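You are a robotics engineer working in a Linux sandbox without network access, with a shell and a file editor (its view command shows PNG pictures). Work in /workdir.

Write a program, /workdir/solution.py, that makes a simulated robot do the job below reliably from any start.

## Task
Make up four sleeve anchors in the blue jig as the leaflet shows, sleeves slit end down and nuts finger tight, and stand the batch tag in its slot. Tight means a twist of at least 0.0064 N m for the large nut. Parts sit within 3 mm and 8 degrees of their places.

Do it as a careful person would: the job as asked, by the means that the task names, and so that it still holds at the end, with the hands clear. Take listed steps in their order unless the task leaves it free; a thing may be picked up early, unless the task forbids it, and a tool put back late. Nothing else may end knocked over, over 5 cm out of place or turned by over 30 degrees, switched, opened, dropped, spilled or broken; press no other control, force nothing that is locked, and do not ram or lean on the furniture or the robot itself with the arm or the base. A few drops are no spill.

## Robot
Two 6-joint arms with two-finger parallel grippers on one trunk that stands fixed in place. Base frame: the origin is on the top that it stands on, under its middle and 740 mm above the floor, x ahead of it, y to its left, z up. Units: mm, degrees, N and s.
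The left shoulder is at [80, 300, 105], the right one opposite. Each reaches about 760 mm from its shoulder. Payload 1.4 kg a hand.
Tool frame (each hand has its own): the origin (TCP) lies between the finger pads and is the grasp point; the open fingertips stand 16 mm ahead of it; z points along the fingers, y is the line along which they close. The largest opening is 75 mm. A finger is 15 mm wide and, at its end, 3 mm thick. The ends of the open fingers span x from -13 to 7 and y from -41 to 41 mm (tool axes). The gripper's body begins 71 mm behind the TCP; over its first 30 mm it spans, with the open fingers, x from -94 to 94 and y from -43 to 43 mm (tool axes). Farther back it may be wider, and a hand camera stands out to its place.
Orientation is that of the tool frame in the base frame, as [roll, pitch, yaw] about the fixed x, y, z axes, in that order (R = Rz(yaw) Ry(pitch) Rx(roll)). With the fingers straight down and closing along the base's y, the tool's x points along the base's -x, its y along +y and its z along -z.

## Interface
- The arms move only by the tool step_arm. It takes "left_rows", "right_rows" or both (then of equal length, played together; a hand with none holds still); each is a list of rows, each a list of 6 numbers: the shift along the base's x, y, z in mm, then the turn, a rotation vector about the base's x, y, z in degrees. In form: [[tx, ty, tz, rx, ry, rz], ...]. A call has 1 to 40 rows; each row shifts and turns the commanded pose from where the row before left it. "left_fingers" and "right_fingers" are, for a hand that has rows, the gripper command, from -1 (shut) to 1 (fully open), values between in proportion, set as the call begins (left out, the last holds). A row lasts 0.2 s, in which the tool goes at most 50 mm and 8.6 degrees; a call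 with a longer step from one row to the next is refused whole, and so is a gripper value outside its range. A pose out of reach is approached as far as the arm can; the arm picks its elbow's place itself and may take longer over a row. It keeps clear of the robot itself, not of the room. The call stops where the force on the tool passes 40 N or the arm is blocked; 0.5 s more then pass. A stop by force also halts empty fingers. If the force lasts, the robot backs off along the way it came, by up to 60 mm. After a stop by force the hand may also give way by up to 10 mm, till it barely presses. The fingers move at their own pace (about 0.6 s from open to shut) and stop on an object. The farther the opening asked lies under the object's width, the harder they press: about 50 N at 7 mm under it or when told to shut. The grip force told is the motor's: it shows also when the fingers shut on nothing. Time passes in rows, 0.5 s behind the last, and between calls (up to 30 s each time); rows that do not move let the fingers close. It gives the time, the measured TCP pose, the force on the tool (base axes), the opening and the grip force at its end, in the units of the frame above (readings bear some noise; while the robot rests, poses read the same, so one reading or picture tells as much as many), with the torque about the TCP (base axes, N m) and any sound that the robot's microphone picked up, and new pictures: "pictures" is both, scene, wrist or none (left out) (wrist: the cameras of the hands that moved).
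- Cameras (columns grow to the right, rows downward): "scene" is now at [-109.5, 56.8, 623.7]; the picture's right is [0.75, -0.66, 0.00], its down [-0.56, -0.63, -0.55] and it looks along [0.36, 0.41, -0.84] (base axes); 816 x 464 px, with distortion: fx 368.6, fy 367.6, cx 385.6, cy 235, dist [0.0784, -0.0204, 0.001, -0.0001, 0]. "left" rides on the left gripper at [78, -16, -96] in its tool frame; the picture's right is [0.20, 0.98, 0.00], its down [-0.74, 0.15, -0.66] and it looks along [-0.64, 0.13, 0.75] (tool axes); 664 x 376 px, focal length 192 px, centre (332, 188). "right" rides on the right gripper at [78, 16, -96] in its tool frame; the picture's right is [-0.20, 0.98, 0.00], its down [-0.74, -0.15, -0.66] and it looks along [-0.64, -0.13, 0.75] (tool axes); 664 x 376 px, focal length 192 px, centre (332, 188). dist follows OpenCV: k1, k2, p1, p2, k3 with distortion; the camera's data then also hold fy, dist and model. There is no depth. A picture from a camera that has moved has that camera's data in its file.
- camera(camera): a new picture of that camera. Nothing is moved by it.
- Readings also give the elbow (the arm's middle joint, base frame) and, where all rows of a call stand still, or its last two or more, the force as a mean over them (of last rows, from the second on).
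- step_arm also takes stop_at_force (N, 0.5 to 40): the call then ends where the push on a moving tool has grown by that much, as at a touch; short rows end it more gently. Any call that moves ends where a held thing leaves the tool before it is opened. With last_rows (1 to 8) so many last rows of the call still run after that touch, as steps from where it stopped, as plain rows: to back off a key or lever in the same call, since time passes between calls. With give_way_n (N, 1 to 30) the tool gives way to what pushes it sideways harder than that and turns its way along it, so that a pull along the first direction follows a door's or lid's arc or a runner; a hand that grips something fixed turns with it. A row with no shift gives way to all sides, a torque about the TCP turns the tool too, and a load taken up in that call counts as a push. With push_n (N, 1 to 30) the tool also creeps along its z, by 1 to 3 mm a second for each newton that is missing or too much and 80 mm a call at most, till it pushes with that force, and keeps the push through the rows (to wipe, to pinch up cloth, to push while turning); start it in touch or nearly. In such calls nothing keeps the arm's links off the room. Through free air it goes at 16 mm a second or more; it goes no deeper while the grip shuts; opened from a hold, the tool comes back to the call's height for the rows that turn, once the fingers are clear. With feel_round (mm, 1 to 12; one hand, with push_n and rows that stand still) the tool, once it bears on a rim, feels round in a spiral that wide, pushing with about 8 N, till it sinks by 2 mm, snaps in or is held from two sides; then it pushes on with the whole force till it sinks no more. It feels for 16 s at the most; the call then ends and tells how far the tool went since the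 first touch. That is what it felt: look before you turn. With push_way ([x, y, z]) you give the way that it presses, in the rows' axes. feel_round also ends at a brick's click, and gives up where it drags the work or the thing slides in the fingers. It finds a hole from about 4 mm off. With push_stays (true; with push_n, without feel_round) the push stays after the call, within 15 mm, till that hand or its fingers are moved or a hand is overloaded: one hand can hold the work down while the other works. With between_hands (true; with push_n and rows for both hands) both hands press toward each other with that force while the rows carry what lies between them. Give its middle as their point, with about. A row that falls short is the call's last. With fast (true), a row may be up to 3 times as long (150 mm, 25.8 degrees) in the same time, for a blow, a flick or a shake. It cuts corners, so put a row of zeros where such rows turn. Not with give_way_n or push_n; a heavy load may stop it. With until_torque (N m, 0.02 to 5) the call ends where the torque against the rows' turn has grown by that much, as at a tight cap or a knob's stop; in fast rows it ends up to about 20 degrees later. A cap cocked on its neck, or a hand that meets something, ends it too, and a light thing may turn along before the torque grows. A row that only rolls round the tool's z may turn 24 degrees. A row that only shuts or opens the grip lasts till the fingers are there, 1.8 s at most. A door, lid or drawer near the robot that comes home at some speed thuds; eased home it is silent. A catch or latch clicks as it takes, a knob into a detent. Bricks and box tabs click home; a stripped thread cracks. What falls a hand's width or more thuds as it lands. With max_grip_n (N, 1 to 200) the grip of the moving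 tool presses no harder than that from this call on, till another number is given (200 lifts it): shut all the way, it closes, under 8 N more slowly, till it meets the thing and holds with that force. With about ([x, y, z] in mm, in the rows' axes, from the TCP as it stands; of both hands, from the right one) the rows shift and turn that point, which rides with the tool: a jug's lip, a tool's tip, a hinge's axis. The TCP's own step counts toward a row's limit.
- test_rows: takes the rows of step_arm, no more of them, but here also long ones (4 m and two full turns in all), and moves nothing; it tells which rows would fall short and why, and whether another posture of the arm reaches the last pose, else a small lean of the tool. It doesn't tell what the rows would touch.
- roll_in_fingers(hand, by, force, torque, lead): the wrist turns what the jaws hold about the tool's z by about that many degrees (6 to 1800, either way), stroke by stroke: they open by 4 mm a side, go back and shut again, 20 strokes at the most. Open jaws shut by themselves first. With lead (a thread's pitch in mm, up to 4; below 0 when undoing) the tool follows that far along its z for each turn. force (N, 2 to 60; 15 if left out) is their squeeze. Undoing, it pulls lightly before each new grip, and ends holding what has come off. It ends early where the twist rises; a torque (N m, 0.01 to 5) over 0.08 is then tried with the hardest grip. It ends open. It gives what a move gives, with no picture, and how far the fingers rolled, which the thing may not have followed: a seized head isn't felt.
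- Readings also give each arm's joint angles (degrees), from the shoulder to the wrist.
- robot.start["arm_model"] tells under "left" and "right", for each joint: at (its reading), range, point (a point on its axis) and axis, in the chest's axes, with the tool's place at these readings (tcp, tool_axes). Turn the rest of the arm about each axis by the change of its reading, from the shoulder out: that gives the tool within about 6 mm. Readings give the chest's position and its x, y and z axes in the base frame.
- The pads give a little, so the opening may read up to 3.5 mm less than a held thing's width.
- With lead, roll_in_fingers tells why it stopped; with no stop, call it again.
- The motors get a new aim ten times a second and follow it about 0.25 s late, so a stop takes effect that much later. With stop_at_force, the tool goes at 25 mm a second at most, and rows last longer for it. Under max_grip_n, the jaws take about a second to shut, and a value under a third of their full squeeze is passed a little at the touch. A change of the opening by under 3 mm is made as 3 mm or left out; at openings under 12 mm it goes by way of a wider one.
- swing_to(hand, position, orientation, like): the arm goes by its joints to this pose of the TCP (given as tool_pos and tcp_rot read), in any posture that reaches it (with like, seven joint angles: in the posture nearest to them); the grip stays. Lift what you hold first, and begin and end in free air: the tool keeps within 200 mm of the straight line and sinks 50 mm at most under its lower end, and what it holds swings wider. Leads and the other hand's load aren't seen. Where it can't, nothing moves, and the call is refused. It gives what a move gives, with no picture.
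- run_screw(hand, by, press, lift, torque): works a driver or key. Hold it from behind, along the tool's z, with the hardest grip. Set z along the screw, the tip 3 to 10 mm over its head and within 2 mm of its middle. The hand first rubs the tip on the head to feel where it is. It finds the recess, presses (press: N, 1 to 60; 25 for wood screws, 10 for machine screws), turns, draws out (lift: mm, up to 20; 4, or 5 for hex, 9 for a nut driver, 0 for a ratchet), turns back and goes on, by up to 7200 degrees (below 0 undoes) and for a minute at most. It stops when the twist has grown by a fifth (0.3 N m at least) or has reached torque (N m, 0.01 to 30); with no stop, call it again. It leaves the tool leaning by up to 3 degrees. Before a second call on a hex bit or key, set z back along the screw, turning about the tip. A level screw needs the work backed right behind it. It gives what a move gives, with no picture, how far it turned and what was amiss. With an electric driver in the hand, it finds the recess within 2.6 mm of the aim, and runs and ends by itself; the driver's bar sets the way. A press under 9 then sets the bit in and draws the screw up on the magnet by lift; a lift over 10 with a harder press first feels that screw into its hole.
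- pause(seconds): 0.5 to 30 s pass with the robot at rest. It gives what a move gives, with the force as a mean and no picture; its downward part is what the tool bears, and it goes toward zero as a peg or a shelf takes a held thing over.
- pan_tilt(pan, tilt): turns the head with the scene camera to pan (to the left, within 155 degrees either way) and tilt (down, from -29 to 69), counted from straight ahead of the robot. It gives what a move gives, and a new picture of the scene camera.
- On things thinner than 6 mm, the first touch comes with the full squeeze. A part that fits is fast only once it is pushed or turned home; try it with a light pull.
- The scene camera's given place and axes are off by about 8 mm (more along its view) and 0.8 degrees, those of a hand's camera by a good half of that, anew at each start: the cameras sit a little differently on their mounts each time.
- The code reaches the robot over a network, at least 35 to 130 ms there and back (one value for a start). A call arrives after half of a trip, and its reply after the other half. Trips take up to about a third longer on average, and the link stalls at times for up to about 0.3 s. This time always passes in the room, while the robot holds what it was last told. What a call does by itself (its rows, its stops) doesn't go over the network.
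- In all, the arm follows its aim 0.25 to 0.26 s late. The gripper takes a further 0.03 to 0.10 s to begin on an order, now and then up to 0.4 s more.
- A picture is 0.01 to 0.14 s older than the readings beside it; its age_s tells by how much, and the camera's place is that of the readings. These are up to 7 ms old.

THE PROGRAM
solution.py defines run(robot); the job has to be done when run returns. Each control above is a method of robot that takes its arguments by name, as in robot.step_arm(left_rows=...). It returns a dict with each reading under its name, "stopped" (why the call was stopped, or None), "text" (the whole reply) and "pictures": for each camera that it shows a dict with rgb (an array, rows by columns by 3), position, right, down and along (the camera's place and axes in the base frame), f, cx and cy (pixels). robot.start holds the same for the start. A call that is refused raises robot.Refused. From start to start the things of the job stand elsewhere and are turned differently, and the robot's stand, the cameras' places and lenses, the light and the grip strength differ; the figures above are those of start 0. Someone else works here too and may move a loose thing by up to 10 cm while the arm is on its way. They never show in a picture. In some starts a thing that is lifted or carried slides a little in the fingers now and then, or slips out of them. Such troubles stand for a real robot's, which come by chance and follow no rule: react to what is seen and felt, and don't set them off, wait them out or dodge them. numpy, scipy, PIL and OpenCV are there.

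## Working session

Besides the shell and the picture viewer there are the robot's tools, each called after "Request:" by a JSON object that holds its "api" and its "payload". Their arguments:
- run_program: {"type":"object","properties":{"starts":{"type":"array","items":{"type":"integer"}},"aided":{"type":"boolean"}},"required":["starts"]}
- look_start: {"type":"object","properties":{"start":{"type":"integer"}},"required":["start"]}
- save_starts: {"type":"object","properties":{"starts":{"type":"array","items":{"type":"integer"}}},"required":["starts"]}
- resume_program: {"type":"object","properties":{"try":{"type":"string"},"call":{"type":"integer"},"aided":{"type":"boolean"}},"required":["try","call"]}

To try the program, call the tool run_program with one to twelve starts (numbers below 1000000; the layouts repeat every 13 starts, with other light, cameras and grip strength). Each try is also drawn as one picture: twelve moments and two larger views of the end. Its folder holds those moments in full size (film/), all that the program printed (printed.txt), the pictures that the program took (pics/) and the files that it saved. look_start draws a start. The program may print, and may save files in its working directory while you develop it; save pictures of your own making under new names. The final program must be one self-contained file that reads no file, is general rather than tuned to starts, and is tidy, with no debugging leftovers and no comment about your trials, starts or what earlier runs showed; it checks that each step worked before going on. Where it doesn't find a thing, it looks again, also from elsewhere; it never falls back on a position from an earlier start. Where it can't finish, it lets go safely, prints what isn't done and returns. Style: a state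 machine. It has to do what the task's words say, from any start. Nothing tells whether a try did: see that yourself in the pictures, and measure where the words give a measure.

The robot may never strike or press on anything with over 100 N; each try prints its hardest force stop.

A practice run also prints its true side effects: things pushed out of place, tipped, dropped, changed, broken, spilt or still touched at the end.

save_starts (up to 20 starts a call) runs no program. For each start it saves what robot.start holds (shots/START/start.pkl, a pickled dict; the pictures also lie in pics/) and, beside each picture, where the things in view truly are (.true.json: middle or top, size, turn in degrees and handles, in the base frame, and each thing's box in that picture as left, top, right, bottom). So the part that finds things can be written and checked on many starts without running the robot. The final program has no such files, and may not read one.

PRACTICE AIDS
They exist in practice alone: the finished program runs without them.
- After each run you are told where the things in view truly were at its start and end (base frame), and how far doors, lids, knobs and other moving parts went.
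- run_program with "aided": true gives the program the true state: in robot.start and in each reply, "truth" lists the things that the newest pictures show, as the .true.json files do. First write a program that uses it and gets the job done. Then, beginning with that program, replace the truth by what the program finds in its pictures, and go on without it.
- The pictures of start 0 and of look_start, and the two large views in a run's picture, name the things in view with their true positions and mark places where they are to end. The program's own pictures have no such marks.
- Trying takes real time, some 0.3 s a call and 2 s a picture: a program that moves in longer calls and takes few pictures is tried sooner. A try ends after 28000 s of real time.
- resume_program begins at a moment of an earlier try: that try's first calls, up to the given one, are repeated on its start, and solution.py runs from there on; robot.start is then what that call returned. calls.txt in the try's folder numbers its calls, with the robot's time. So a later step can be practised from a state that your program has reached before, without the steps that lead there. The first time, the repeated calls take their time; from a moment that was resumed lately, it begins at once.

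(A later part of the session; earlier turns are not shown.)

```bash
cd /workdir && cat src/c_arm.py src/d_world.py
```

```text
# ---------------------------------------------------------------- the arm

JOINTS = [0, 1, 3, 4, 5, 6]
FRICTION = 0.33        # degrees by which a moving joint trails its command


class Chain:
    """Kinematics of the left arm as its readings give it."""

    def __init__(self, start):
        model, chest = start["arm_model"]["left"], np.array(start["chest position"])
        self.rest = np.array(model["at"])[JOINTS]
        self.low, self.high = np.array(model["range"])[JOINTS].T
        self.low[5], self.high[5] = self.low[5] + 6, self.high[5] - 6
        self.points = np.array(model["point"])[JOINTS] + chest
        self.axes = np.array(model["axis"])[JOINTS]
        self.axes /= norm(self.axes, axis=1, keepdims=True)
        self.tool = frame(model["tool_axes"], model["tcp"] + chest)
        self.foot = self.points[0, :2]

    def links(self, q):
        T, links = np.eye(4), []
        for point, axis, angle in zip(self.points, self.axes, q - self.rest):
            T = T @ pose(*point, *axis * angle) @ pose(*-point)
            links.append(T)
        return np.array(links)

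    def forward(self, q):
        return self.links(q)[-1] @ self.tool

    def inverse(self, goal, q):
        """Joint angles near q for a pose, or None where there are none."""
        for _ in range(25):
            links = self.links(q)
            T = links[-1] @ self.tool
            miss = np.r_[goal[:3, 3] - T[:3, 3], turn_of(goal @ inv(T))]
            if norm(miss) < 1e-3:
                return q
            axes = np.einsum("kij,kj->ki", links[:, :3, :3], self.axes)
            points = np.einsum("kij,kj->ki", links[:, :3, :3], self.points) + links[:, :3, 3]
            step = np.linalg.lstsq(np.c_[np.radians(np.cross(axes, T[:3, 3] - points)), axes].T, miss, rcond=None)[0]
            q = q + step * min(1, 25 / abs(step).max())
        return None

    def margin(self, q):
        return -np.inf if q is None else min((q - self.low).min(), (self.high - q).min())


class Arm:
    """Moves the left arm through joint angles, making up for its sag and friction."""

    def __init__(self, robot):
        self.robot, self.chain = robot, Chain(robot.start)
        self.sag, self.drag = np.zeros(6), np.zeros(6)
        self.read(robot.start)
        self.command = self.q

    def read(self, reply):
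        roll, pitch, yaw = reply["left_tcp_rot"]
        self.reply, self.width = reply, reply["left_gripper_width"]
        self.reading = pose(*reply["left_tool_pos"], rz=yaw) @ pose(ry=pitch) @ pose(rx=roll)
        self.q = self.chain.inverse(self.reading, np.array(reply["left_joint angles"])[JOINTS])

    def rows(self, commands):
        poses = [self.chain.forward(q) for q in (self.command, *commands)]
        return [np.r_[b[:3, 3] - a[:3, 3], turn_of(b @ inv(a))].tolist() for a, b in zip(poses, poses[1:])]

    def follow(self, path, free=True, rest=1, **options):
        """Run through a list of joint angles, one a row; free says that nothing is touched."""
        before, last, drag, commands = self.q, self.q, self.drag, []
        for q in path:
            way = FRICTION * np.sign(q - last)
            drag = way + (drag - way) * np.exp(-abs(q - last) / 0.15)
            commands.append(np.clip(q + self.sag + drag, self.chain.low + 0.3, self.chain.high - 0.3))
            last = q
        self.read(self.robot.step_arm(left_rows=self.rows(commands) + [[0] * 6] * rest, **options))
        self.command = commands[-1] if commands else self.command
        if self.reply["stopped"] or "reach" in self.reply["text"]:
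            self.command, self.drag = self.q + self.sag, np.zeros(6)
            return False
        lag = self.command - self.q
        if free:
            moved = 1 - np.exp(-(np.minimum(abs(self.q - before), 3) / 0.6) ** 2)
            self.sag = self.sag + 0.6 * moved * (lag - drag - self.sag)
            self.sag = np.clip(self.sag, lag - 1.3 * FRICTION, lag + 1.3 * FRICTION)
        self.drag = np.clip(lag - self.sag, -1.3 * FRICTION, 1.3 * FRICTION)
        return True

    def swing(self, goal, **options):
        """Go to joint angles with every joint turning evenly."""
        change = goal - self.q
        travel = norm(self.chain.forward(goal)[:3, 3] - self.reading[:3, 3])
        count = int(np.clip(max(abs(change).sum() / 6.5, travel / 25), 1, 38)) + 1
        return self.follow([self.q + change * (k + 1) / count for k in range(count)], **options)

    def open(self, width, **options):
        return self.follow([], rest=3, left_fingers=width / 37.5 - 1, **options)


# ---------------------------------------------------------------- the world

HOLES = (-84, -28, 28, 84)
PEGS = (-62, -6, 50, 106)
SLOT = np.array([[-13.1, 124, 24.1], [-7.1, 124, 24.1], [-7.1, 177.1, 24.1], [-13.1, 177.1, 24.1]])
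BLOCKS = {
    "jig": [Box([-23.5, -114, 0], [23.5, 114, 35.2]), Box([-23.5, -138.1, 0], [23.5, -113, 8.7]),
            Box([-23.5, 113, 0], [23.5, 184.5, 8.7]), Box([-18.5, 120.3, 8.7], [-2.5, 180.9, 24.1]),
            Marks(*(line(SLOT[k - 1], SLOT[k], (14, 2)[k % 2]) for k in range(4))),
            Marks(*(circle(0, y, 33.9, 8.26, 24) for y in HOLES))],
    "rack": [Box([-108, -52, 0], [108, 52, 34]),
             Marks(*(circle(x, y, 34, 9, 16) for x in HOLES for y in (30, -30)))],
    "board": [Box([-132, -56, 0], [132, 56, 14])]}
COLOURS = {"jig": "blue", "rack": "wood", "board": "wood"}


class World:
    """One Kalman filter for the arm's errors, the camera's mount and the three blocks."""

    BASE, BEND, OFFSET, MOUNT, PLAY = slice(0, 3), slice(3, 8), slice(8, 11), slice(11, 17), slice(17, 23)
    PLACES = {"jig": slice(23, 26), "rack": slice(26, 29), "board": slice(29, 32)}
    PLAY_SPREAD = np.array([0.6, 0.6, 0.6, 0.2, 0.2, 0.2])

    def __init__(self, arm):
        self.arm = arm
        self.given_mount = inv(arm.reading) @ Picture(arm.reply["pictures"]["left"]).given
        self.x = np.zeros(32)
        self.P = np.diag(np.r_[8, 1.5, 1.5, [2.2] * 5, 1, 1, 4, [5] * 3, [0.45] * 3, self.PLAY_SPREAD, [1] * 9] ** 2)
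        self.found, self.seen_from = set(), arm.reading

    def ends(self, x):
        """What lies before and behind the read chain, and the errors of its joints."""
        z, roll, pitch = x[self.BASE]
        foot = self.arm.chain.foot
        return (pose(*foot, z, roll, pitch) @ pose(*-foot), np.r_[0, x[self.BEND]],
                pose(*x[self.OFFSET]) @ pose(*x[self.PLAY]))

    def tool(self, x=None, q=None):
        base, bend, tip = self.ends(self.x if x is None else x)
        return base @ self.arm.chain.forward((self.arm.q if q is None else q) + bend) @ tip

    def joints(self, tool, near):
        """The joint readings at which the tool truly has that pose."""
        base, bend, tip = self.ends(self.x)
        q = self.arm.chain.inverse(inv(base) @ tool @ inv(tip), near + bend)
        return None if q is None else q - bend

    def mount(self, x=None):
        return self.given_mount @ pose(*(self.x if x is None else x)[self.MOUNT])

    def camera(self, x=None):
        return self.tool(x) @ self.mount(x)

    def place(self, name, x=None):
        px, py, yaw = (self.x if x is None else x)[self.PLACES[name]]
        return pose(px, py, rz=yaw)

    def view(self, name, x):
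        """Pose of a block, or of the hand, in the camera's frame."""
        return inv(self.mount(x)) if name == "hand" else inv(self.camera(x)) @ self.place(name, x)

    def linear(self, name, x):
        T = self.view(name, x)
        back = inv(T)
        return T, np.array([six(back @ self.view(name, x + 1e-3 * d)) for d in np.eye(len(x))]).T / 1e-3

    def moved(self):
        """Let the filter forget what a move of the arm may have changed."""
        step = six(inv(self.seen_from) @ self.arm.reading)
        keep = 0.9 * np.exp(-(norm(step[:3]) + 3 * norm(step[3:])) / 60)
        scale, noise = np.ones(len(self.x)), np.zeros(len(self.x))
        scale[self.PLAY], noise[self.PLAY] = keep, (1 - keep ** 2) * self.PLAY_SPREAD ** 2
        noise[self.PLACES["rack"]] = noise[self.PLACES["board"]] = 0.3, 0.3, 0.05
        self.x, self.P = self.x * scale, self.P * np.outer(scale, scale) + np.diag(noise)
        self.seen_from = self.arm.reading

    def loosened(self, name, place):
        """State and covariance with a block put down anew at a rough place."""
        x, P, part = self.x.copy(), self.P.copy(), self.PLACES[name]
        x[part], P[part], P[:, part] = place, 0, 0
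        P[part, part] = np.diag([30, 30, 12]) ** 2
        return x, P

    def measure(self, picture, name, shapes, x, P, coarse):
        T, J = self.linear(name, x)
        return picture.fit(shapes, T, J @ P @ J.T + 1e-3 * np.eye(6), COLOURS.get(name, "dark"), coarse)

    def absorb(self, name, fit):
        prior, start = inv(self.P), self.x
        for _ in range(2):
            T, J = self.linear(name, self.x)
            pull = J.T @ (fit.gradient + fit.hessian @ six(inv(fit.pose) @ T)) + prior @ (self.x - start)
            self.P = inv(prior + J.T @ fit.hessian @ J)
            self.x = self.x - self.P @ pull

    def fingers(self):
        return [Finger(side, self.arm.width) for side in (1, -1)]

    def see_fingers(self, picture):
        """Correct the camera's mount from the outline of the empty fingers."""
        fits = [self.measure(picture, "hand", self.fingers(), self.x, self.P, ())]
        if "hand" not in self.found:
            for shift in np.vstack([np.eye(3), -np.eye(3), np.zeros(3)]) * 8:
                x = self.x.copy()
                x[self.MOUNT][:3] += shift
                fits += [self.measure(picture, "hand", self.fingers(), x, self.P, coarse)
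                         for coarse in ((20, 14, 9, 6, 4), (10, 6, 4))]
        fit = max(fits, key=lambda f: f.score)
        if fit.score > 0.78:
            self.found.add("hand")
            self.absorb("hand", fit._replace(hessian=fit.hessian / 2, gradient=fit.gradient / 2))
        return fit

    def track(self, picture, name, shapes):
        """Correct the estimate from a block that is about where it was last seen."""
        fit = self.measure(picture, name, shapes, self.x, self.P, ())
        if fit.count < 60:
            return fit
        if fit.score < 0.55:
            fit = max(fit, self.measure(picture, name, shapes, self.x, self.P, (14, 9, 6, 4)), key=lambda f: f.score)
        if fit.score > 0.42:
            self.absorb(name, fit)
        return fit

    def find(self, picture, name, shapes):
        """Look for a block anywhere on the table."""
        options = []
        for px, py, yaw in picture.search(self.camera(), shapes[0], COLOURS[name]):
            for flip in (0, 180):
                if name in self.found and abs(wrap(yaw + flip - self.x[self.PLACES[name]][2])) > 90:
                    continue
                x, P = self.loosened(name, (px, py, yaw + flip))
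                fit = self.measure(picture, name, shapes, x, P, (24, 16, 10, 6, 4))
                options.append((fit.score * min(1, fit.count / 200), fit, x, P))
        if not options:
            return None
        worth, fit, x, P = max(options, key=lambda option: option[0])
        if worth > 0.42:
            self.x, self.P = x, P
            self.found.add(name)
            self.absorb(name, fit)
        return fit
```

```bash
cd /workdir && cat dev/hook.py dev/x0.py dev/x2.py dev/x3.py dev/x4.py
```

```text
# ---- development logging
import pickle, time
np.set_printoptions(precision=2, suppress=True, linewidth=220)
DEV = open('dev.txt', 'w'); LOG = []
def note(*a):
    DEV.write(' '.join(f'{v:.2f}' if isinstance(v, (float, np.floating)) else str(v) for v in a) + '\n'); DEV.flush()
class Spy:
    def __init__(s, robot):
        s.robot, s.start, s.Refused, s.n = robot, robot.start, robot.Refused, 0
        LOG.append(dict(n=0, call='start', kw={}, reply=s.strip(robot.start)))
    @staticmethod
    def strip(r):
        r = dict(r); r['pictures'] = {k: {a: b for a, b in v.items() if a != 'rgb'} for k, v in r.get('pictures', {}).items()}
        return r
    def __getattr__(s, name):
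        def call(**kw):
            s.n += 1
            r = getattr(s.robot, name)(**kw)
            LOG.append(dict(n=s.n, call=name, kw=kw, reply=s.strip(r)))
            return r
        return call
def keep(**kw): LOG[-1].setdefault('dev', {}).update({k: (v.copy() if hasattr(v, 'copy') else v) for k, v in kw.items()})
def dump(): pickle.dump(LOG, open('log.pkl', 'wb'))

BODY=[Box([-95,-75,-100],[10,75,-66])]
class Dev:
    def __init__(s,robot):
        s.robot=robot; s.arm=Arm(robot); s.W=World(s.arm); s.ch=s.arm.chain
        s.stock={k:[0,1,2,3] for k in ('bolt','sleeve','washer','nut')}; s.made=[]; s.held=None
    def shapes(s,n):
        if n=='rack': return BLOCKS[n]+[Rod(HOLES[i],30,6,34,107) for i in s.stock['bolt']]+[Rod(HOLES[i],-30,8,34,84) for i in s.stock['sleeve']]
        if n=='board': return BLOCKS[n]+[Rod(PEGS[i],-28,12,23,25.5,'top') for i in s.stock['washer']]
        return BLOCKS[n]+[Rod(0,HOLES[i],9,35,108,'') for i in s.made]
    def look(s,tag,find=()):
        W=s.W; r=s.arm.reply
        if 'left' not in r['pictures']: s.arm.follow([],rest=1,pictures='wrist'); r=s.arm.reply
        pic=Picture(r['pictures']['left']); W.moved(); t=f'  [{s.robot.n}] {tag}:'; before=W.tool()
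        if s.held is None and s.arm.width>25: f=W.see_fingers(pic); t+=f' h{f.score*100:.0f}'
        pic.cover(W.fingers()+BODY,W.view('hand',W.x),3)
        if s.held is not None: pic.cover(s.held[0],W.view('hand',W.x)@s.held[1],5)
        for n in BLOCKS:
            if n in W.found: f=W.track(pic,n,s.shapes(n)); t+=f' {n[0]}{f.score*100:.0f}/{f.count}' if f.count>=60 else ''
            elif n in find: f=W.find(pic,n,s.shapes(n)); t+=f' FIND {n} {f.score*100:.0f}/{f.count}' if f else ' none'
        note(t,'shift',six(W.tool()@inv(pose(*before[:3,3]))@inv(pose(0,0,0)@before@inv(pose(*before[:3,3]))))[3:],W.tool()[:3,3]-before[:3,3])
        keep(tag=tag,command=s.arm.command,sag=s.arm.sag,x=W.x,P=W.P,held=None if s.held is None else s.held[1]); return pic
    def q(s,T):
        near=s.ch.rest.copy(); near[0]=-heading(T[:2,3]-s.ch.foot); near[1:4]=(10,100,60); near[5]=wrap(heading(-T[:2,0])+near[0])
        q=s.W.joints(T,near)
        if s.ch.margin(q)<0.5: note('   !! margin',s.ch.margin(q),q,T[:3,3])
        return q
    def polar(s,r,a,z,lean=0,yaw=0):
        return hand_pose([*(s.ch.foot+r*np.array([np.cos(np.radians(a)),np.sin(np.radians(a))])),z],a+yaw,lean)
    def status(s,tag,T=None,point=(0,0,0)):
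        r=s.arm.reply; now=s.W.tool()
        note(f'   {s.robot.n} {tag} at',apply(now,point),'err' ,None if T is None else apply(now,point)-apply(T,point),'F',r['left_ft_force'],'w',r['left_gripper_width'],r['left_finger_force'],r['stopped'] or '',[l for l in r['text'].split('\n') if 'reach' in l or 'sound' in l or 'heard' in l] or '')
    def swing(s,T,**kw):
        ok=s.arm.swing(s.q(T),**kw)
        if not ok: s.status('swing stopped',T)
    def slide(s,T,step=12,**kw):
        now=s.W.tool(); d=T[:3,3]-now[:3,3]; w=turn_of(T@inv(now)); n=int(min(38,max(norm(d)/step,norm(w)/5)+1)); q=s.arm.q; path=[]
        for k in range(1,n+1):
            X=pose(0,0,0,*w*k/n)@now; X[:3,3]=now[:3,3]+d*k/n; q=s.W.joints(X,q); path.append(q)
        ok=s.arm.follow(path,**kw)
        if not ok: s.status('slide stopped',T)
    def settle(s,T,point=(0,0,0),tol=.4,tries=6):
        errs=[]
        for _ in range(tries):
            e=apply(s.W.tool(),point)-apply(T,point); errs.append(round(float(norm(e[:2])),1))
            if norm(e[:2])<tol and abs(e[2])<1.2: break
            s.slide(T,rest=0)
        note('   settle',errs)
    def survey(s,board=True):
        P=dict(pictures='wrist',rest=2)
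        s.swing(s.polar(260,0,165,5)); s.swing(s.polar(170,10,150),**P); s.look('s',['jig'])
        s.swing(s.polar(170,-10,150,0,-50),left_fingers=.3,**P); s.look('s',['jig'])
        s.swing(s.polar(170,0,150,0,45),**P); s.look('s',['jig'])
        s.swing(s.polar(170,0,190,22,20),left_fingers=0,**P); s.look('s',['jig'])
        if board: s.swing(s.polar(250,65,200,15),**P); s.look('s',['board'])
        s.swing(s.polar(270,-55,215,20),**P); s.look('s',['rack'])
def resumed(robot,run,n):
    L=pickle.load(open(f'/workdir/runs/{run}/log.pkl','rb')); spy=Spy(robot); st=dict(robot.start); s0=dict(L[0]['reply'])
    s0['pictures']={'left':dict(s0['pictures']['left'],rgb=np.full((376,664,3),100,np.uint8)+np.random.randint(0,9,(376,664,3)).astype(np.uint8))}; spy.start=s0
    D=Dev(spy); D.arm.read(st); D.arm.command=D.arm.q; d=[d for d in L if d['n']<=n and 'x' in d.get('dev',{})][-1]['dev']
    D.W.x,D.W.P=d['x'],d['P']; D.W.found={'hand','jig','rack','board'}; D.W.seen_from=D.arm.reading; LOG[0]['reply']=L[0]['reply']|{'pictures':{}}
    T=Arm(spy).reading
    for e in L[1:n+1]:
        for r in e['kw'].get('left_rows',[]):
            p=T[:3,3]+r[:3]; T=pose(0,0,0,*r[3:])@T; T[:3,3]=p
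    D.arm.command=D.ch.inverse(T,D.arm.q); D.arm.sag=np.array([0,-.2,-.1,0,0,0]); note('lag',D.arm.command-D.arm.q)
    if 'command' in d: D.arm.command,D.arm.sag=d['command'],d['sag']
    return D,d
NAMES={'bolt':'long anchor bolt','sleeve':'long slit sleeve','washer':'large washer','nut':'large nut','tag':'batch tag'}
def truth(D,kind,p):
    ts=[t for t in D.arm.reply.get('truth',[]) if t['name']==NAMES[kind]]
    t=min(ts,key=lambda t:norm(np.array(t['centre'])-p),default=None)
    return t if t is not None and norm(np.array(t['centre'])-p)<50 else None
def brief(t): return None if t is None else (t['centre'],t['yaw'],t['tilt'])

NAMES={'bolt':'long anchor bolt','sleeve':'long slit sleeve','washer':'large washer','nut':'large nut','tag':'batch tag'}
def truth(D,kind,p):
    ts=[t for t in D.arm.reply.get('truth',[]) if t['name']==NAMES[kind]]
    t=min(ts,key=lambda t:norm(np.array(t['centre'])-p),default=None)
    return t if t is not None and norm(np.array(t['centre'])-p)<50 else None
def run(robot):
    D=Dev(Spy(robot)); W=D.W; P=dict(pictures='wrist',rest=2); tops={}
    try:
        D.survey()
        for kind,block,us,v,foot,grip,length,radius,lean,yaw,top,seat in (('bolt','rack',HOLES,30,8,68,100,8,20,35,35,8),('sleeve','rack',HOLES,-30,8,46,76,8,20,35,108,20),('washer','board',PEGS,-28,23,9,2.5,12,8,0,108,96),('nut','board',PEGS,28,14,17.5,10,11,0,0,108,98)):
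          for hole in HOLE_LIST:
            i=min(D.stock[kind],key=lambda i:norm(apply(W.place(block),[us[i],v,0])[:2]-D.ch.foot))
            def at(z):
                p=apply(W.place(block),[us[i],v,z]); a=heading(p[:2]-D.ch.foot)
                if kind=='nut': a+=wrap(W.x[W.PLACES[block]][2]+90+13*(3-i)+NUT-a,60)
                return hand_pose(p,a,lean)
            note(kind,i,'->',hole)
            D.swing(at(165 if lean else 150),left_fingers=0); D.slide(at(foot+length+(26 if block=='rack' else 35)),**P); D.look(kind+' above')
            D.slide(at(foot+grip+3),step=8); D.settle(at(foot+grip),tol=.6); D.look(kind+' around')
            D.arm.follow([],rest=5,left_fingers=-1,free=False,pictures='wrist'); D.status('gripped',at(foot+grip))
            part=inv(W.tool())@W.place(block)@pose(us[i],v,foot); part[1,3]=0
            D.stock[kind].remove(i); D.held=([Rod(0,0,radius,0,length)],part); D.look(kind+' gripped')
            def look(tag):
                D.look(kind+' '+tag); c=apply(W.tool()@part,[0,0,length/2]); t=truth(D,kind,c)
                if t is None: note('     LOST'); return
                dz=t['centre'][2]-c[2]; note('     truth',np.array(t['centre'])-c,t['tilt'],t['yaw'])
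                if abs(dz)>2: part[:]=part@pose(z=dz); note('     SLID',dz)
            up=W.tool(); D.slide(pose(z=40)@up,step=6,free=False,**P); look('out')
            D.slide(pose(z=(118 if kind=='bolt' else 130)-foot)@up,step=20,**P); look('lifted'); tip=part[:3,3]
            def to(z,dx=0,spin=0):
                p=apply(W.place('jig'),[dx,HOLES[hole],z]); T=hand_pose(p,heading(p[:2]-D.ch.foot)+yaw+spin,lean)
                T[:3,3]+=p-apply(T,tip); return T
            D.swing(to(118 if kind=='bolt' else 130,50),**P); look('near')
            if kind=='bolt': D.slide(to(60,50),step=20,**P); look('near')
            D.slide(to(top+20),**P); look('high')
            D.slide(to(top+5),step=5); D.settle(to(top+5),tip,tries=4); look('hover'); D.settle(to(top+4),tip,tries=4)
            for z in (top+2,top,top-2,top-5,top-8):
                D.slide(to(z),free=z>top,rest=0); D.status(f'down {z}',to(z),tip)
            look('in')
            if kind=='nut':
                for k in range(3):
                    D.arm.read(D.robot.roll_in_fingers(hand='left',by=(720,1800,720)[k],lead=1.75,torque=.03)); note(D.arm.reply['text'][:600].replace('\n',' | ')[:20],[l for l in D.arm.reply['text'].split('\n') if ':' not in l[:22]]); D.status('rolled')
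                    D.arm.command=D.arm.q+D.arm.sag; D.held=None; D.look('nut rolled'); note('     truth',truth(D,kind,W.tool()[:3,3]))
            else:
                if apply(W.tool(),tip)[2]>top-4: note('FAILED'); D.slide(to(top+20)); return
                for z in (seat+14,seat+6,seat+2,seat-2,seat-5)[2*(kind=='washer'):]:
                    D.slide(to(z),step=6,free=False); D.status(f'down {z}',to(z),tip)
                    if apply(W.tool(),tip)[2]>z+3: break
                look('seated')
            D.arm.open(37,free=False); D.held=None
            if kind=='bolt': D.made.append(hole)
            T=W.tool(); T[2,3]=135; D.slide(T,step=8,**P); D.look(kind+' placed'); note('     truth',truth(D,kind,apply(W.place('jig'),[0,HOLES[hole],seat+length/2])))
            T[2,3]=160 if lean else 150; D.slide(T,step=20)
    finally:
        dump()
HOLE_LIST=(1,3); NUT=0

def run(robot):
    D,d=resumed(robot,'010_start1',222); W=D.W; D.made=[1,3]; A=D.arm
    try:
        axis=W.tool()[:3,3].copy(); yaw=heading(-W.tool()[:2,0]); z=125.3; note(axis,yaw)
        def arc(y0,y1,z0,z1,step,**kw):
            n=int(np.ceil(abs(y1-y0)/step)); q=A.q; path=[]
            for k in range(1,n+1):
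                q=W.joints(hand_pose([*axis[:2],z0+(z1-z0)*k/n],y0+(y1-y0)*k/n),q); path.append(q)
            t0=time.time(); A.follow(path,free=False,fast=True,**kw); r=A.reply; T=W.tool()
            note('  arc',y1,'at',T[:3,3]-[*axis[:2],0],'yaw err',wrap(heading(-T[:2,0])-y1),'F',r['left_ft_force'],'M',r['left_wrist_torque'],'w',A.width,r['left_finger_force'],r['stopped'] or '','t',r['time'],time.time()-t0,'reach' in r['text'],[l for l in r['text'].split('\n') if 'sound' in l])
        def tr(): note('     truth',[brief(truth(D,k,W.tool()[:3,3]-[0,0,30])) for k in ('nut','bolt','washer')])
        arc(yaw,-95,z-2,z-2.5,12,pictures='wrist'); tr(); z-=.3; last=-95
        for k in range(16):
            A.follow([],rest=0+1,left_fingers=28/37.5-1,free=False)
            start=-95-30+180; end=start-180
            arc(last,start,z+.5,z+.5,24)
            A.follow([],rest=1,left_fingers=-1,max_grip_n=20,free=False); last=end
            arc(start,end,z-.5,z-1.4,18,pictures='wrist' if k%2==0 or k>10 else None) if k%2==0 or k>10 else arc(start,end,z-.5,z-1.4,18)
            z=max(z-.875,114.6)
            if 'truth' in A.reply and A.reply['pictures']: tr()
    finally: dump()

def run(robot):
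    D,d=resumed(robot,'010_start1',222); D.arm.command=D.arm.q+np.array([0,-.2,.6,-.4,0,-.3]); W=D.W; D.made=[1,3]; A=D.arm
    try:
        axis=np.array([217.14,278.08,0]); yaw=heading(-W.tool()[:2,0]); z=125.3; note(axis,yaw)
        def arc(y0,y1,z0,z1,step,**kw):
            n=int(np.ceil(abs(y1-y0)/step)); q=A.q; path=[]
            for k in range(1,n+1):
                q=W.joints(hand_pose([*axis[:2],z0+(z1-z0)*k/n],y0+(y1-y0)*k/n),q); path.append(q)
            t0=time.time(); A.follow(path,free=False,fast=True,**kw); r=A.reply; T=W.tool()
            note('  arc',y1,'at',T[:3,3]-[*axis[:2],0],'yaw err',wrap(heading(-T[:2,0])-y1),'F',r['left_ft_force'],'M',r['left_wrist_torque'],'w',A.width,r['left_finger_force'],r['stopped'] or '','t',r['time'],time.time()-t0,'reach' in r['text'],[l for l in r['text'].split('\n') if 'sound' in l])
        def tr(): note('     truth',[brief(truth(D,k,W.tool()[:3,3]-[0,0,30])) for k in ('nut','bolt','washer')])
        def mean():
            M=[];F=[]
            for _ in range(6): r=D.robot.step_arm(left_rows=[[0]*6]); M.append(r['left_wrist_torque'][2]); F.append(r['left_mean force'][2])
            A.read(r); note('   mean Mz',round(np.mean(M),3),round(np.std(M),3),'Fz',np.mean(F))
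        last=yaw; z=117
        for press,grip in ((None,0),(0,1),(5,1),(10,1),(18,1),(0,1)):
            A.follow([],rest=1,left_fingers=28/37.5-1,free=False)
            arc(last,-5,z,z,24); D.slide(hand_pose([*axis[:2],z+2],-5)); D.slide(hand_pose([*axis[:2],z],-5)); note('press',press)
            if grip: A.follow([],rest=2,left_fingers=-1,max_grip_n=200,free=False); arc(-5,-6,z-press,z-press,10)
            else: press=0
            arc(-6,-35,z-press,z-press,6); mean(); arc(-35,-65,z-press,z-press,6,pictures='wrist'); tr(); mean(); arc(-65,-65.1,z,z,6); last=-65
        A.follow([],rest=1,left_fingers=0,free=False); D.slide(pose(z=25)@W.tool(),pictures='wrist'); tr()
    finally: dump()
```

```bash
cd /workdir && cat dev/lib.py dev/view.py dev/off.py && ls runs/010_start1 && sed -n 1,140p runs/010_start1/dev.txt | cut -c1-210
```

```text
exec(open('/workdir/dev/off.py').read())
from PIL import Image
class Run:
    def __init__(s,name):
        s.dir=sorted(glob.glob(f'/workdir/runs/{name}*'))[0]; s.L=pickle.load(open(s.dir+'/log.pkl','rb')); s.by={d['n']:d for d in s.L}
        s.files={}
        for cam in ('left','scene','right'):
            for n,f in zip([d['n'] for d in s.L if cam in d['reply']['pictures']],sorted(glob.glob(f'{s.dir}/pics/*_{cam}.png'),key=lambda f:int(f.split('/')[-1].split('_')[0]))): s.files[n,cam]=f
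    def reply(s,n):
        r=dict(s.by[n]['reply']); r['pictures']={k:dict(v,rgb=np.array(Image.open(s.files[n,k]).convert('RGB'))) for k,v in r['pictures'].items()}; return r
    def looks(s,word=''): return [d['n'] for d in s.L if word in d.get('dev',{}).get('tag','\0') and 'dev' in d and 'tag' in d['dev']]
    def world(s,n):
        if not hasattr(s,'W'): s.arm=Arm(FakeRobot(s.reply(0))); s.W=World(s.arm); s.W.found={'hand','jig','rack','board'}
        r=s.reply(n); s.arm.read(r); d=s.by[n]['dev']; s.W.x,s.W.P=d['x'].copy(),d['P'].copy(); return s.W,Picture(r['pictures']['left']),d
def crop(im,box,s):
    x,y,w,h=box; return cv2.resize(im[y:y+h,x:x+w],None,fx=s,fy=s,interpolation=cv2.INTER_CUBIC)
def series(name):
    R=Run(name); arm=Arm(FakeRobot(R.L[0]['reply'])); T=arm.reading.copy(); C=[arm.q];Q=[arm.q];N=[0];F=[0]
    for e in R.L[1:]:
        if e['call']=='test_rows': continue
        if e['call']!='step_arm' or 'reach' in e['reply']['text'] or e['reply']['stopped']: break
        for r in e['kw']['left_rows']:
            p=T[:3,3]+r[:3]; T=pose(0,0,0,*r[3:])@T; T[:3,3]=p
        arm.read(e['reply']); C.append(arm.chain.inverse(T,arm.q)); Q.append(arm.q); N.append(len(e['kw']['left_rows'])); F.append(e['reply']['left_ft_force'][2])
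    return map(np.array,(C,Q,N,F))
exec(open('/workdir/dev/lib.py').read())
if 1:
    R=Run(sys.argv[1]); ns=eval(sys.argv[2]) if sys.argv[2][0] in '[r' else R.looks(sys.argv[2]); box=eval(sys.argv[3]) if len(sys.argv)>3 else (0,0,664,376); s=float(sys.argv[4]) if len(sys.argv)>4 else 1
    ims=[crop(R.reply(n)['pictures']['left']['rgb'],box,s) for n in ns]
    sheet(ims,'/workdir/tmp/a.png',max(1,int(1600/ims[0].shape[1])),[f"{n} {R.by[n].get('dev',{}).get('tag','')}" for n in ns])
import sys,pickle,glob,time; sys.path[:0]=['dev','.']
import numpy as np
from sheet import sheet, plot
np.set_printoptions(precision=2,suppress=True,linewidth=200)
for f in sorted(glob.glob('/workdir/src/[a-y]_*.py')): exec(compile(open(f).read(),f,'exec'))
def draw(pic,items,s=2):
    im=cv2.resize(pic.rgb,None,fx=s,fy=s,interpolation=cv2.INTER_CUBIC)
    for k,(shapes,T) in enumerate(items):
        for p in pic.visible(shapes,T)[1]: cv2.circle(im,tuple(((p+.5)*s*16-8).round().astype(int).tolist()),12,[(255,0,0),(255,255,0),(0,255,255),(255,0,255)][k%4],-1,cv2.LINE_AA,4)
    return im
class FakeRobot:
    def __init__(s,start): s.start=start
calls.txt
dev.txt
film
film.png
log.pkl
pics
printed.txt
solution.py
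  [2] s: h96 FIND jig 75/430 shift [-1.24 -0.88  0.06] [ 1.01 -1.48  1.87]
  [3] s: h91 j72/231 shift [-0.43  0.58  1.06] [ 4.34 -6.57 -1.27]
  [4] s: h94 j70/309 shift [-0.01  0.25 -0.05] [-0.85  1.1  -0.15]
  [5] s: h82 j78/313 shift [-0.08  0.04  0.25] [-1.    1.04 -0.18]
  [6] s: h96 FIND board 76/335 shift [-0.86 -0.97  0.07] [-3.09  1.   -2.23]
  [7] s: h96 FIND rack 71/735 shift [ 0.08 -0.45 -0.15] [-1.15  0.49  0.24]
bolt 0 -> 1
  [9] bolt above: h96 r69/709 shift [ 0.1  -0.06  0.01] [-0.24  0.14 -0.56]
   settle [1.2, 1.3, 0.6, 0.9, 0.7, 1.2]
  [17] bolt around: h95 r67/582 shift [ 0.01 -0.08 -0.06] [-0.15  0.69 -0.28]
   18 gripped at [176.48 -17.09  77.33] err [-0.3   0.05  1.33] F [0.2, 0.6, 1.1] w 10.50 51.60  
  [18] bolt gripped: r68/510 shift [ 0.01 -0.    0.  ] [ 0.01  0.01 -0.02]
  [19] bolt out: r67/581 shift [ 0.   -0.05 -0.06] [-0.29 -0.27 -0.27]
     truth [ 0.44  5.17 -0.25] 0 115.00
  [20] bolt lifted: r68/630 shift [ 0.01 -0.04  0.  ] [-0.15  0.16  0.42]
     truth [0.3  4.94 0.45] 0 115.00
  [21] bolt near: j73/293 b74/334 shift [-0.19 -0.17 -0.13] [-0.15 -0.04 -0.19]
     truth [-2.83  3.86  0.01] 0 -145.00
  [22] bolt near: j72/311 b71/334 shift [-0.12  0.01  0.05] [-0.8   0.52 -0.03]
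     truth [-1.48  4.03 -0.18] 0 -144.00
  [23] bolt high: j74/363 b59/353 shift [-0.06 -0.1   0.18] [ 0.09  0.44 -0.  ]
     truth [-2.14  3.5  -0.58] 1 -146.00
   settle [0.6, 1.3, 0.9, 0.3]
  [28] bolt hover: j74/354 b56/345 shift [-0.05 -0.01  0.01] [-0.21 -0.37 -0.1 ]
     truth [-1.41  3.86 -0.04] 0 -147.00
   settle [0.3]
   29 down 37 at [217.78 277.54  38.17] err [ 1.27 -0.44  1.17] F [0.6, 1.2, 0.4] w 10.50 51.00  
   30 down 35 at [215.54 278.97  33.92] err [-0.97  0.99 -1.08] F [-0.1, -1.3, 1.8] w 10.50 51.20  
   31 down 33 at [216.6  277.67  33.85] err [ 0.09 -0.31  0.85] F [-0.2, 1.3, -0.1] w 10.50 51.20  
   32 down 30 at [216.18 278.06  29.82] err [-0.33  0.08 -0.18] F [0.8, 0.9, 0.7] w 10.50 51.40  
   33 down 27 at [216.64 278.01  26.56] err [ 0.13  0.03 -0.44] F [0.5, -1.2, 1.2] w 10.50 50.20  
  [34] bolt in: j73/358 b58/339 shift [ 0.04 -0.   -0.16] [-0.07 -0.24  0.04]
     truth [-1.73  3.85 -0.52] 0 -147.00
   35 down 22 at [217.06 277.61  22.03] err [ 0.47 -0.39  0.03] F [0.1, -0.8, 0.7] w 10.50 50.60  
   36 down 14 at [217.08 277.85  14.73] err [ 0.49 -0.15  0.73] F [0.7, -1.0, 0.8] w 10.50 51.40  
   37 down 10 at [216.11 277.71  10.42] err [-0.48 -0.29  0.42] F [-1.0, -0.3, 0.2] w 10.50 51.10  
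   38 down 6 at [216.15 277.42   7.83] err [-0.44 -0.58  1.83] F [0.0, 0.1, 3.7] w 10.50 50.60  
   39 down 3 at [216.28 277.93   7.73] err [-0.32 -0.07  4.73] F [-1.9, -0.8, 8.2] w 10.50 51.90  
  [40] bolt seated: j73/353 b51/321 shift [-0.08 -0.03  0.05] [ 0.27 -0.13  0.47]
     truth [-2.67  3.85 -0.22] 0 -146.00
  [42] bolt placed: h90 j73/349 b60/292 shift [-0.01  0.01  0.  ] [-0.2  -0.07 -0.13]
     truth {'name': 'long anchor bolt', 'centre': [214.0, 282.0, 58.0], 'size': [16.0, 16.0, 100.0], 'yaw': -146.0, 'tilt': 0, 'foot_top_z': [8.0, 108.0]}
bolt 1 -> 3
  [45] bolt above: h95 r69/636 shift [ 0.05 -0.04  0.01] [ 0.06 -0.02 -0.07]
   settle [0.6, 1.1, 0.8, 0.9, 0.6, 0.4]
  [52] bolt around: h94 r66/492 shift [-0.02  0.03 -0.02] [-0.05 -0.1  -0.22]
   53 gripped at [227.96   5.57  75.42] err [ 0.04  0.22 -0.58] F [0.7, -0.2, 0.4] w 10.50 50.70  
  [53] bolt gripped: r69/454 shift [ 0.01 -0.01 -0.  ] [-0.03 -0.    0.02]
  [54] bolt out: r70/519 shift [-0.01  0.01 -0.07] [-0.37 -0.27 -0.07]
     truth [0.2  4.51 0.49] 1 114.00
  [55] bolt lifted: r68/590 shift [ 0.02 -0.08  0.03] [-0.11  0.21  0.5 ]
     truth [-0.38  5.04 -0.64] 0 114.00
  [56] bolt near: j78/164 b72/231 shift [-0.01 -0.08 -0.02] [-0.16 -0.17 -0.12]
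     truth [-3.09  3.7  -0.79] 0 -127.00
  [57] bolt near: j80/168 b68/203 shift [-0.02 -0.02  0.01] [-0.25  0.12 -0.11]
     truth [-3.    3.97 -0.38] 0 -127.00
  [58] bolt high: j67/197 b70/211 shift [ 0.03 -0.08 -0.02] [ 0.03 -0.23 -0.  ]
     truth [-2.96  3.79 -0.97] 0 -121.00
   settle [0.6, 0.6, 0.3]
  [62] bolt hover: j66/189 b66/193 shift [ 0.03 -0.04  0.07] [-0.15  0.27 -0.06]
     truth [-2.49  3.91 -0.42] 0 -121.00
   settle [0.2]
   63 down 37 at [218.61 390.05  38.34] err [ 0.71 -0.    1.34] F [0.2, 1.9, 0.9] w 10.50 51.20  
   64 down 35 at [217.44 390.15  34.81] err [-0.45  0.09 -0.19] F [2.7, 0.1, 1.6] w 10.50 51.40  
   65 down 33 at [218.27 389.15  33.23] err [ 0.37 -0.91  0.23] F [-1.0, 1.7, 1.3] w 10.50 51.80  
   66 down 30 at [217.17 390.53  29.71] err [-0.72  0.48 -0.29] F [1.6, -0.4, 1.1] w 10.50 51.60  
   67 down 27 at [217.66 389.79  26.22] err [-0.23 -0.27 -0.78] F [1.3, 0.0, 1.2] w 10.50 51.30  
  [68] bolt in: j64/188 b63/172 shift [-0.01 -0.06  0.07] [ 0.05  0.18 -0.07]
     truth [-2.53  3.11 -0.16] 0 -121.00
   69 down 22 at [217.58 390.25  21.15] err [-0.35  0.2  -0.85] F [-0.1, -0.8, 0.6] w 10.50 50.90  
   70 down 14 at [218.04 389.68  13.35] err [ 0.11 -0.36 -0.65] F [1.1, 1.2, 0.2] w 10.50 51.10  
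   71 down 10 at [217.8  390.04   9.99] err [-0.13 -0.   -0.01] F [1.6, 0.6, 0.6] w 10.50 51.30  
   72 down 6 at [217.87 390.15   8.39] err [-0.06  0.1   2.39] F [0.8, -1.5, 5.3] w 10.50 50.70  
   73 down 3 at [218.16 389.94   8.29] err [ 0.23 -0.11  5.29] F [0.4, 0.2, 8.8] w 10.50 50.60  
  [74] bolt seated: j61/172 b59/148 shift [ 0.07 -0.02  0.04] [0.02 0.13 0.08]
     truth [-2.82  3.09 -0.42] 0 -121.00
  [76] bolt placed: h93 j65/192 b71/217 shift [ 0.01 -0.01  0.08] [-0.26  0.18 -0.04]
     truth {'name': 'long anchor bolt', 'centre': [215.0, 393.0, 58.0], 'size': [16.0, 16.0, 100.0], 'yaw': -121.0, 'tilt': 0, 'foot_top_z': [8.0, 108.0]}
sleeve 0 -> 1
  [79] sleeve above: h97 r66/501 shift [ 0.07  0.03 -0.01] [ 0.08  0.03 -0.45]
   settle [0.9, 0.6]
  [82] sleeve around: h96 r68/438 shift [ 0.02  0.01 -0.02] [0.13 0.2  0.45]
   83 gripped at [200.04 -71.9   55.51] err [-0.27  0.24  1.51] F [0.2, 1.1, 2.3] w 15.10 51.00  
  [83] sleeve gripped: r68/395 shift [0.02 0.01 0.  ] [0.   0.01 0.08]
  [84] sleeve out: r65/449 shift [ 0.07  0.06 -0.02] [-0.33 -0.16 -0.17]
     truth [ 2.    5.2  -0.04] 1 115.00
  [85] sleeve lifted: r67/447 shift [ 0.02  0.01 -0.  ] [-0.27 -0.1   0.41]
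     truth [ 0.7   5.72 -0.31] 0 114.00
  [86] sleeve near: j66/227 b75/334 shift [-0.   -0.02 -0.08] [-0.49  0.18 -0.16]
     truth [-2.13  3.61 -0.45] 0 -147.00
  [87] sleeve high: j72/305 b66/362 shift [ 0.02 -0.05  0.2 ] [-0.06  0.28 -0.02]
     truth [-2.48  3.62  0.05] 1 -149.00
   settle [2.4, 0.8, 0.1]
  [91] sleeve hover: j73/310 b65/360 shift [ 0.01 -0.04 -0.03] [-0.05 -0.08 -0.07]
     truth [-1.61  4.15 -0.45] 0 -149.00
   settle [0.2]
   92 down 110 at [216.58 277.97 109.94] err [ 0.05 -0.01 -0.06] F [0.8, -0.6, 1.1] w 15.10 50.80  
   93 down 108 at [216.32 277.63 107.35] err [-0.2  -0.35 -0.65] F [0.6, -1.1, 0.1] w 15.10 50.90  
   94 down 106 at [215.99 278.25 105.81] err [-0.54  0.28 -0.19] F [0.9, 0.6, 1.3] w 15.10 51.00  
   95 down 103 at [216.54 277.58 103.04] err [ 0.01 -0.39  0.04] F [1.2, -1.5, 1.9] w 15.10 51.60  
   96 down 100 at [216.61 278.5   99.93] err [ 0.08  0.53 -0.07] F [0.4, -0.8, 1.1] w 15.30 51.10  
  [97] sleeve in: j71/316 b63/358 shift [-0.03 -0.   -0.11] [ 0.06 -0.33 -0.03]
     truth [-1.85  3.83  0.07] 0 -149.00
   98 down 34 at [217.1  276.56  33.95] err [ 0.53 -1.41 -0.05] F [-0.1, 0.1, 0.7] w 15.10 51.40  
   99 down 26 at [216.99 277.74  25.53] err [ 0.43 -0.23 -0.47] F [0.0, -1.2, 1.3] w 15.10 51.10  
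   100 down 22 at [216.18 277.39  21.61] err [-0.39 -0.58 -0.39] F [0.0, 0.0, 0.8] w 15.10 51.20  
   101 down 18 at [216.49 277.4   19.41] err [-0.08 -0.57  1.41] F [-1.0, 0.4, 4.1] w 15.10 51.00  
   102 down 15 at [216.61 277.77  19.33] err [ 0.05 -0.2   4.33] F [-0.6, -0.5, 6.7] w 15.10 50.80  
  [103] sleeve seated: j71/321 b53/309 shift [-0.04 -0.05 -0.15] [ 0.12 -0.02  0.28]
     truth [-1.79  4.08 -0.69] 0 -149.00
  [105] sleeve placed: h87 j73/318 b59/296 shift [0.01 0.01 0.02] [ 0.09 -0.11  0.05]
     truth {'name': 'long slit sleeve', 'centre': [215.0, 282.0, 57.0], 'size': [16.0, 16.0, 76.0], 'yaw': -149.0, 'tilt': 0, 'foot_top_z': [19.0, 95.0]}
sleeve 1 -> 3
  [108] sleeve above: h96 r66/501 shift [0.15 0.03 0.02] [-0.03 -0.05 -0.23]
   settle [0.9, 0.9, 0.7, 1.2, 0.7, 1.2]
  [116] sleeve around: h93 r62/491 shift [0.03 0.01 0.01] [0.1  0.1  0.02]
   117 gripped at [253.48 -48.91  55.04] err [ 0.85 -0.21  1.04] F [-0.4, 1.7, -1.5] w 15.10 50.90  
  [117] sleeve gripped: r60/451 shift [-0. -0.  0.] [-0.01  0.   -0.05]
  [118] sleeve out: r65/454 shift [ 0.12  0.03 -0.01] [-0.3  -0.21 -0.35]
     truth [0.11 4.54 0.16] 1 150.00
  [119] sleeve lifted: r72/401 shift [ 0.06 -0.01 -0.01] [0.15 0.17 0.38]
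     truth [ 0.45  5.65 -0.45] 0 150.00
  [120] sleeve near: j82/93 b69/226 shift [-0.02 -0.04 -0.03] [ 0.12  0.06 -0.13]
     truth [-3.04  3.46 -0.7 ] 0 -91.00
  [121] sleeve high: j61/162 b76/231 shift [0.04 0.02 0.04] [-0.12  0.01 -0.14]
     truth [-2.74  3.7  -0.18] 0 -85.00
   settle [0.3]
  [123] sleeve hover: j63/173 b73/221 shift [ 0.04 -0.03 -0.01] [-0.09 -0.18 -0.04]
     truth [-2.39  4.1  -0.32] 0 -85.00
   settle [0.5, 0.5, 0.0]
   126 down 110 at [216.6  389.46 108.79] err [-1.12 -0.6  -1.21] F [1.0, 0.0, 1.3] w 15.30 51.50  
   127 down 108 at [217.85 390.36 106.71] err [ 0.13  0.3  -1.29] F [1.2, 0.5, 2.2] w 15.10 51.40  
   128 down 106 at [217.31 389.47 105.01] err [-0.41 -0.59 -0.99] F [1.3, 0.2, 1.0] w 15.10 51.20  
   129 down 103 at [217.11 389.9  101.7 ] err [-0.61 -0.16 -1.3 ] F [2.6, 0.1, 2.2] w 15.10 50.60  
   130 down 100 at [217.31 389.27  99.41] err [-0.41 -0.78 -0.59] F [2.1, -0.4, 1.9] w 15.10 50.90  
  [131] sleeve in: j60/177 b69/214 shift [ 0.03 -0.02  0.1 ] [0.04 0.22 0.02]
     truth [-2.51  3.42 -0.46] 0 -85.00
   132 down 34 at [217.06 390.02  34.97] err [-0.7  -0.03  0.97] F [-0.4, 0.2, 0.1] w 15.10 50.80  
   133 down 26 at [217.53 389.69  25.56] err [-0.23 -0.36 -0.44] F [0.2, 0.8, 1.3] w 15.10 51.30  
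   134 down 22 at [217.07 390.4   20.96] err [-0.69  0.35 -1.04] F [-0.3, 0.1, 0.3] w 15.10 51.30  
```

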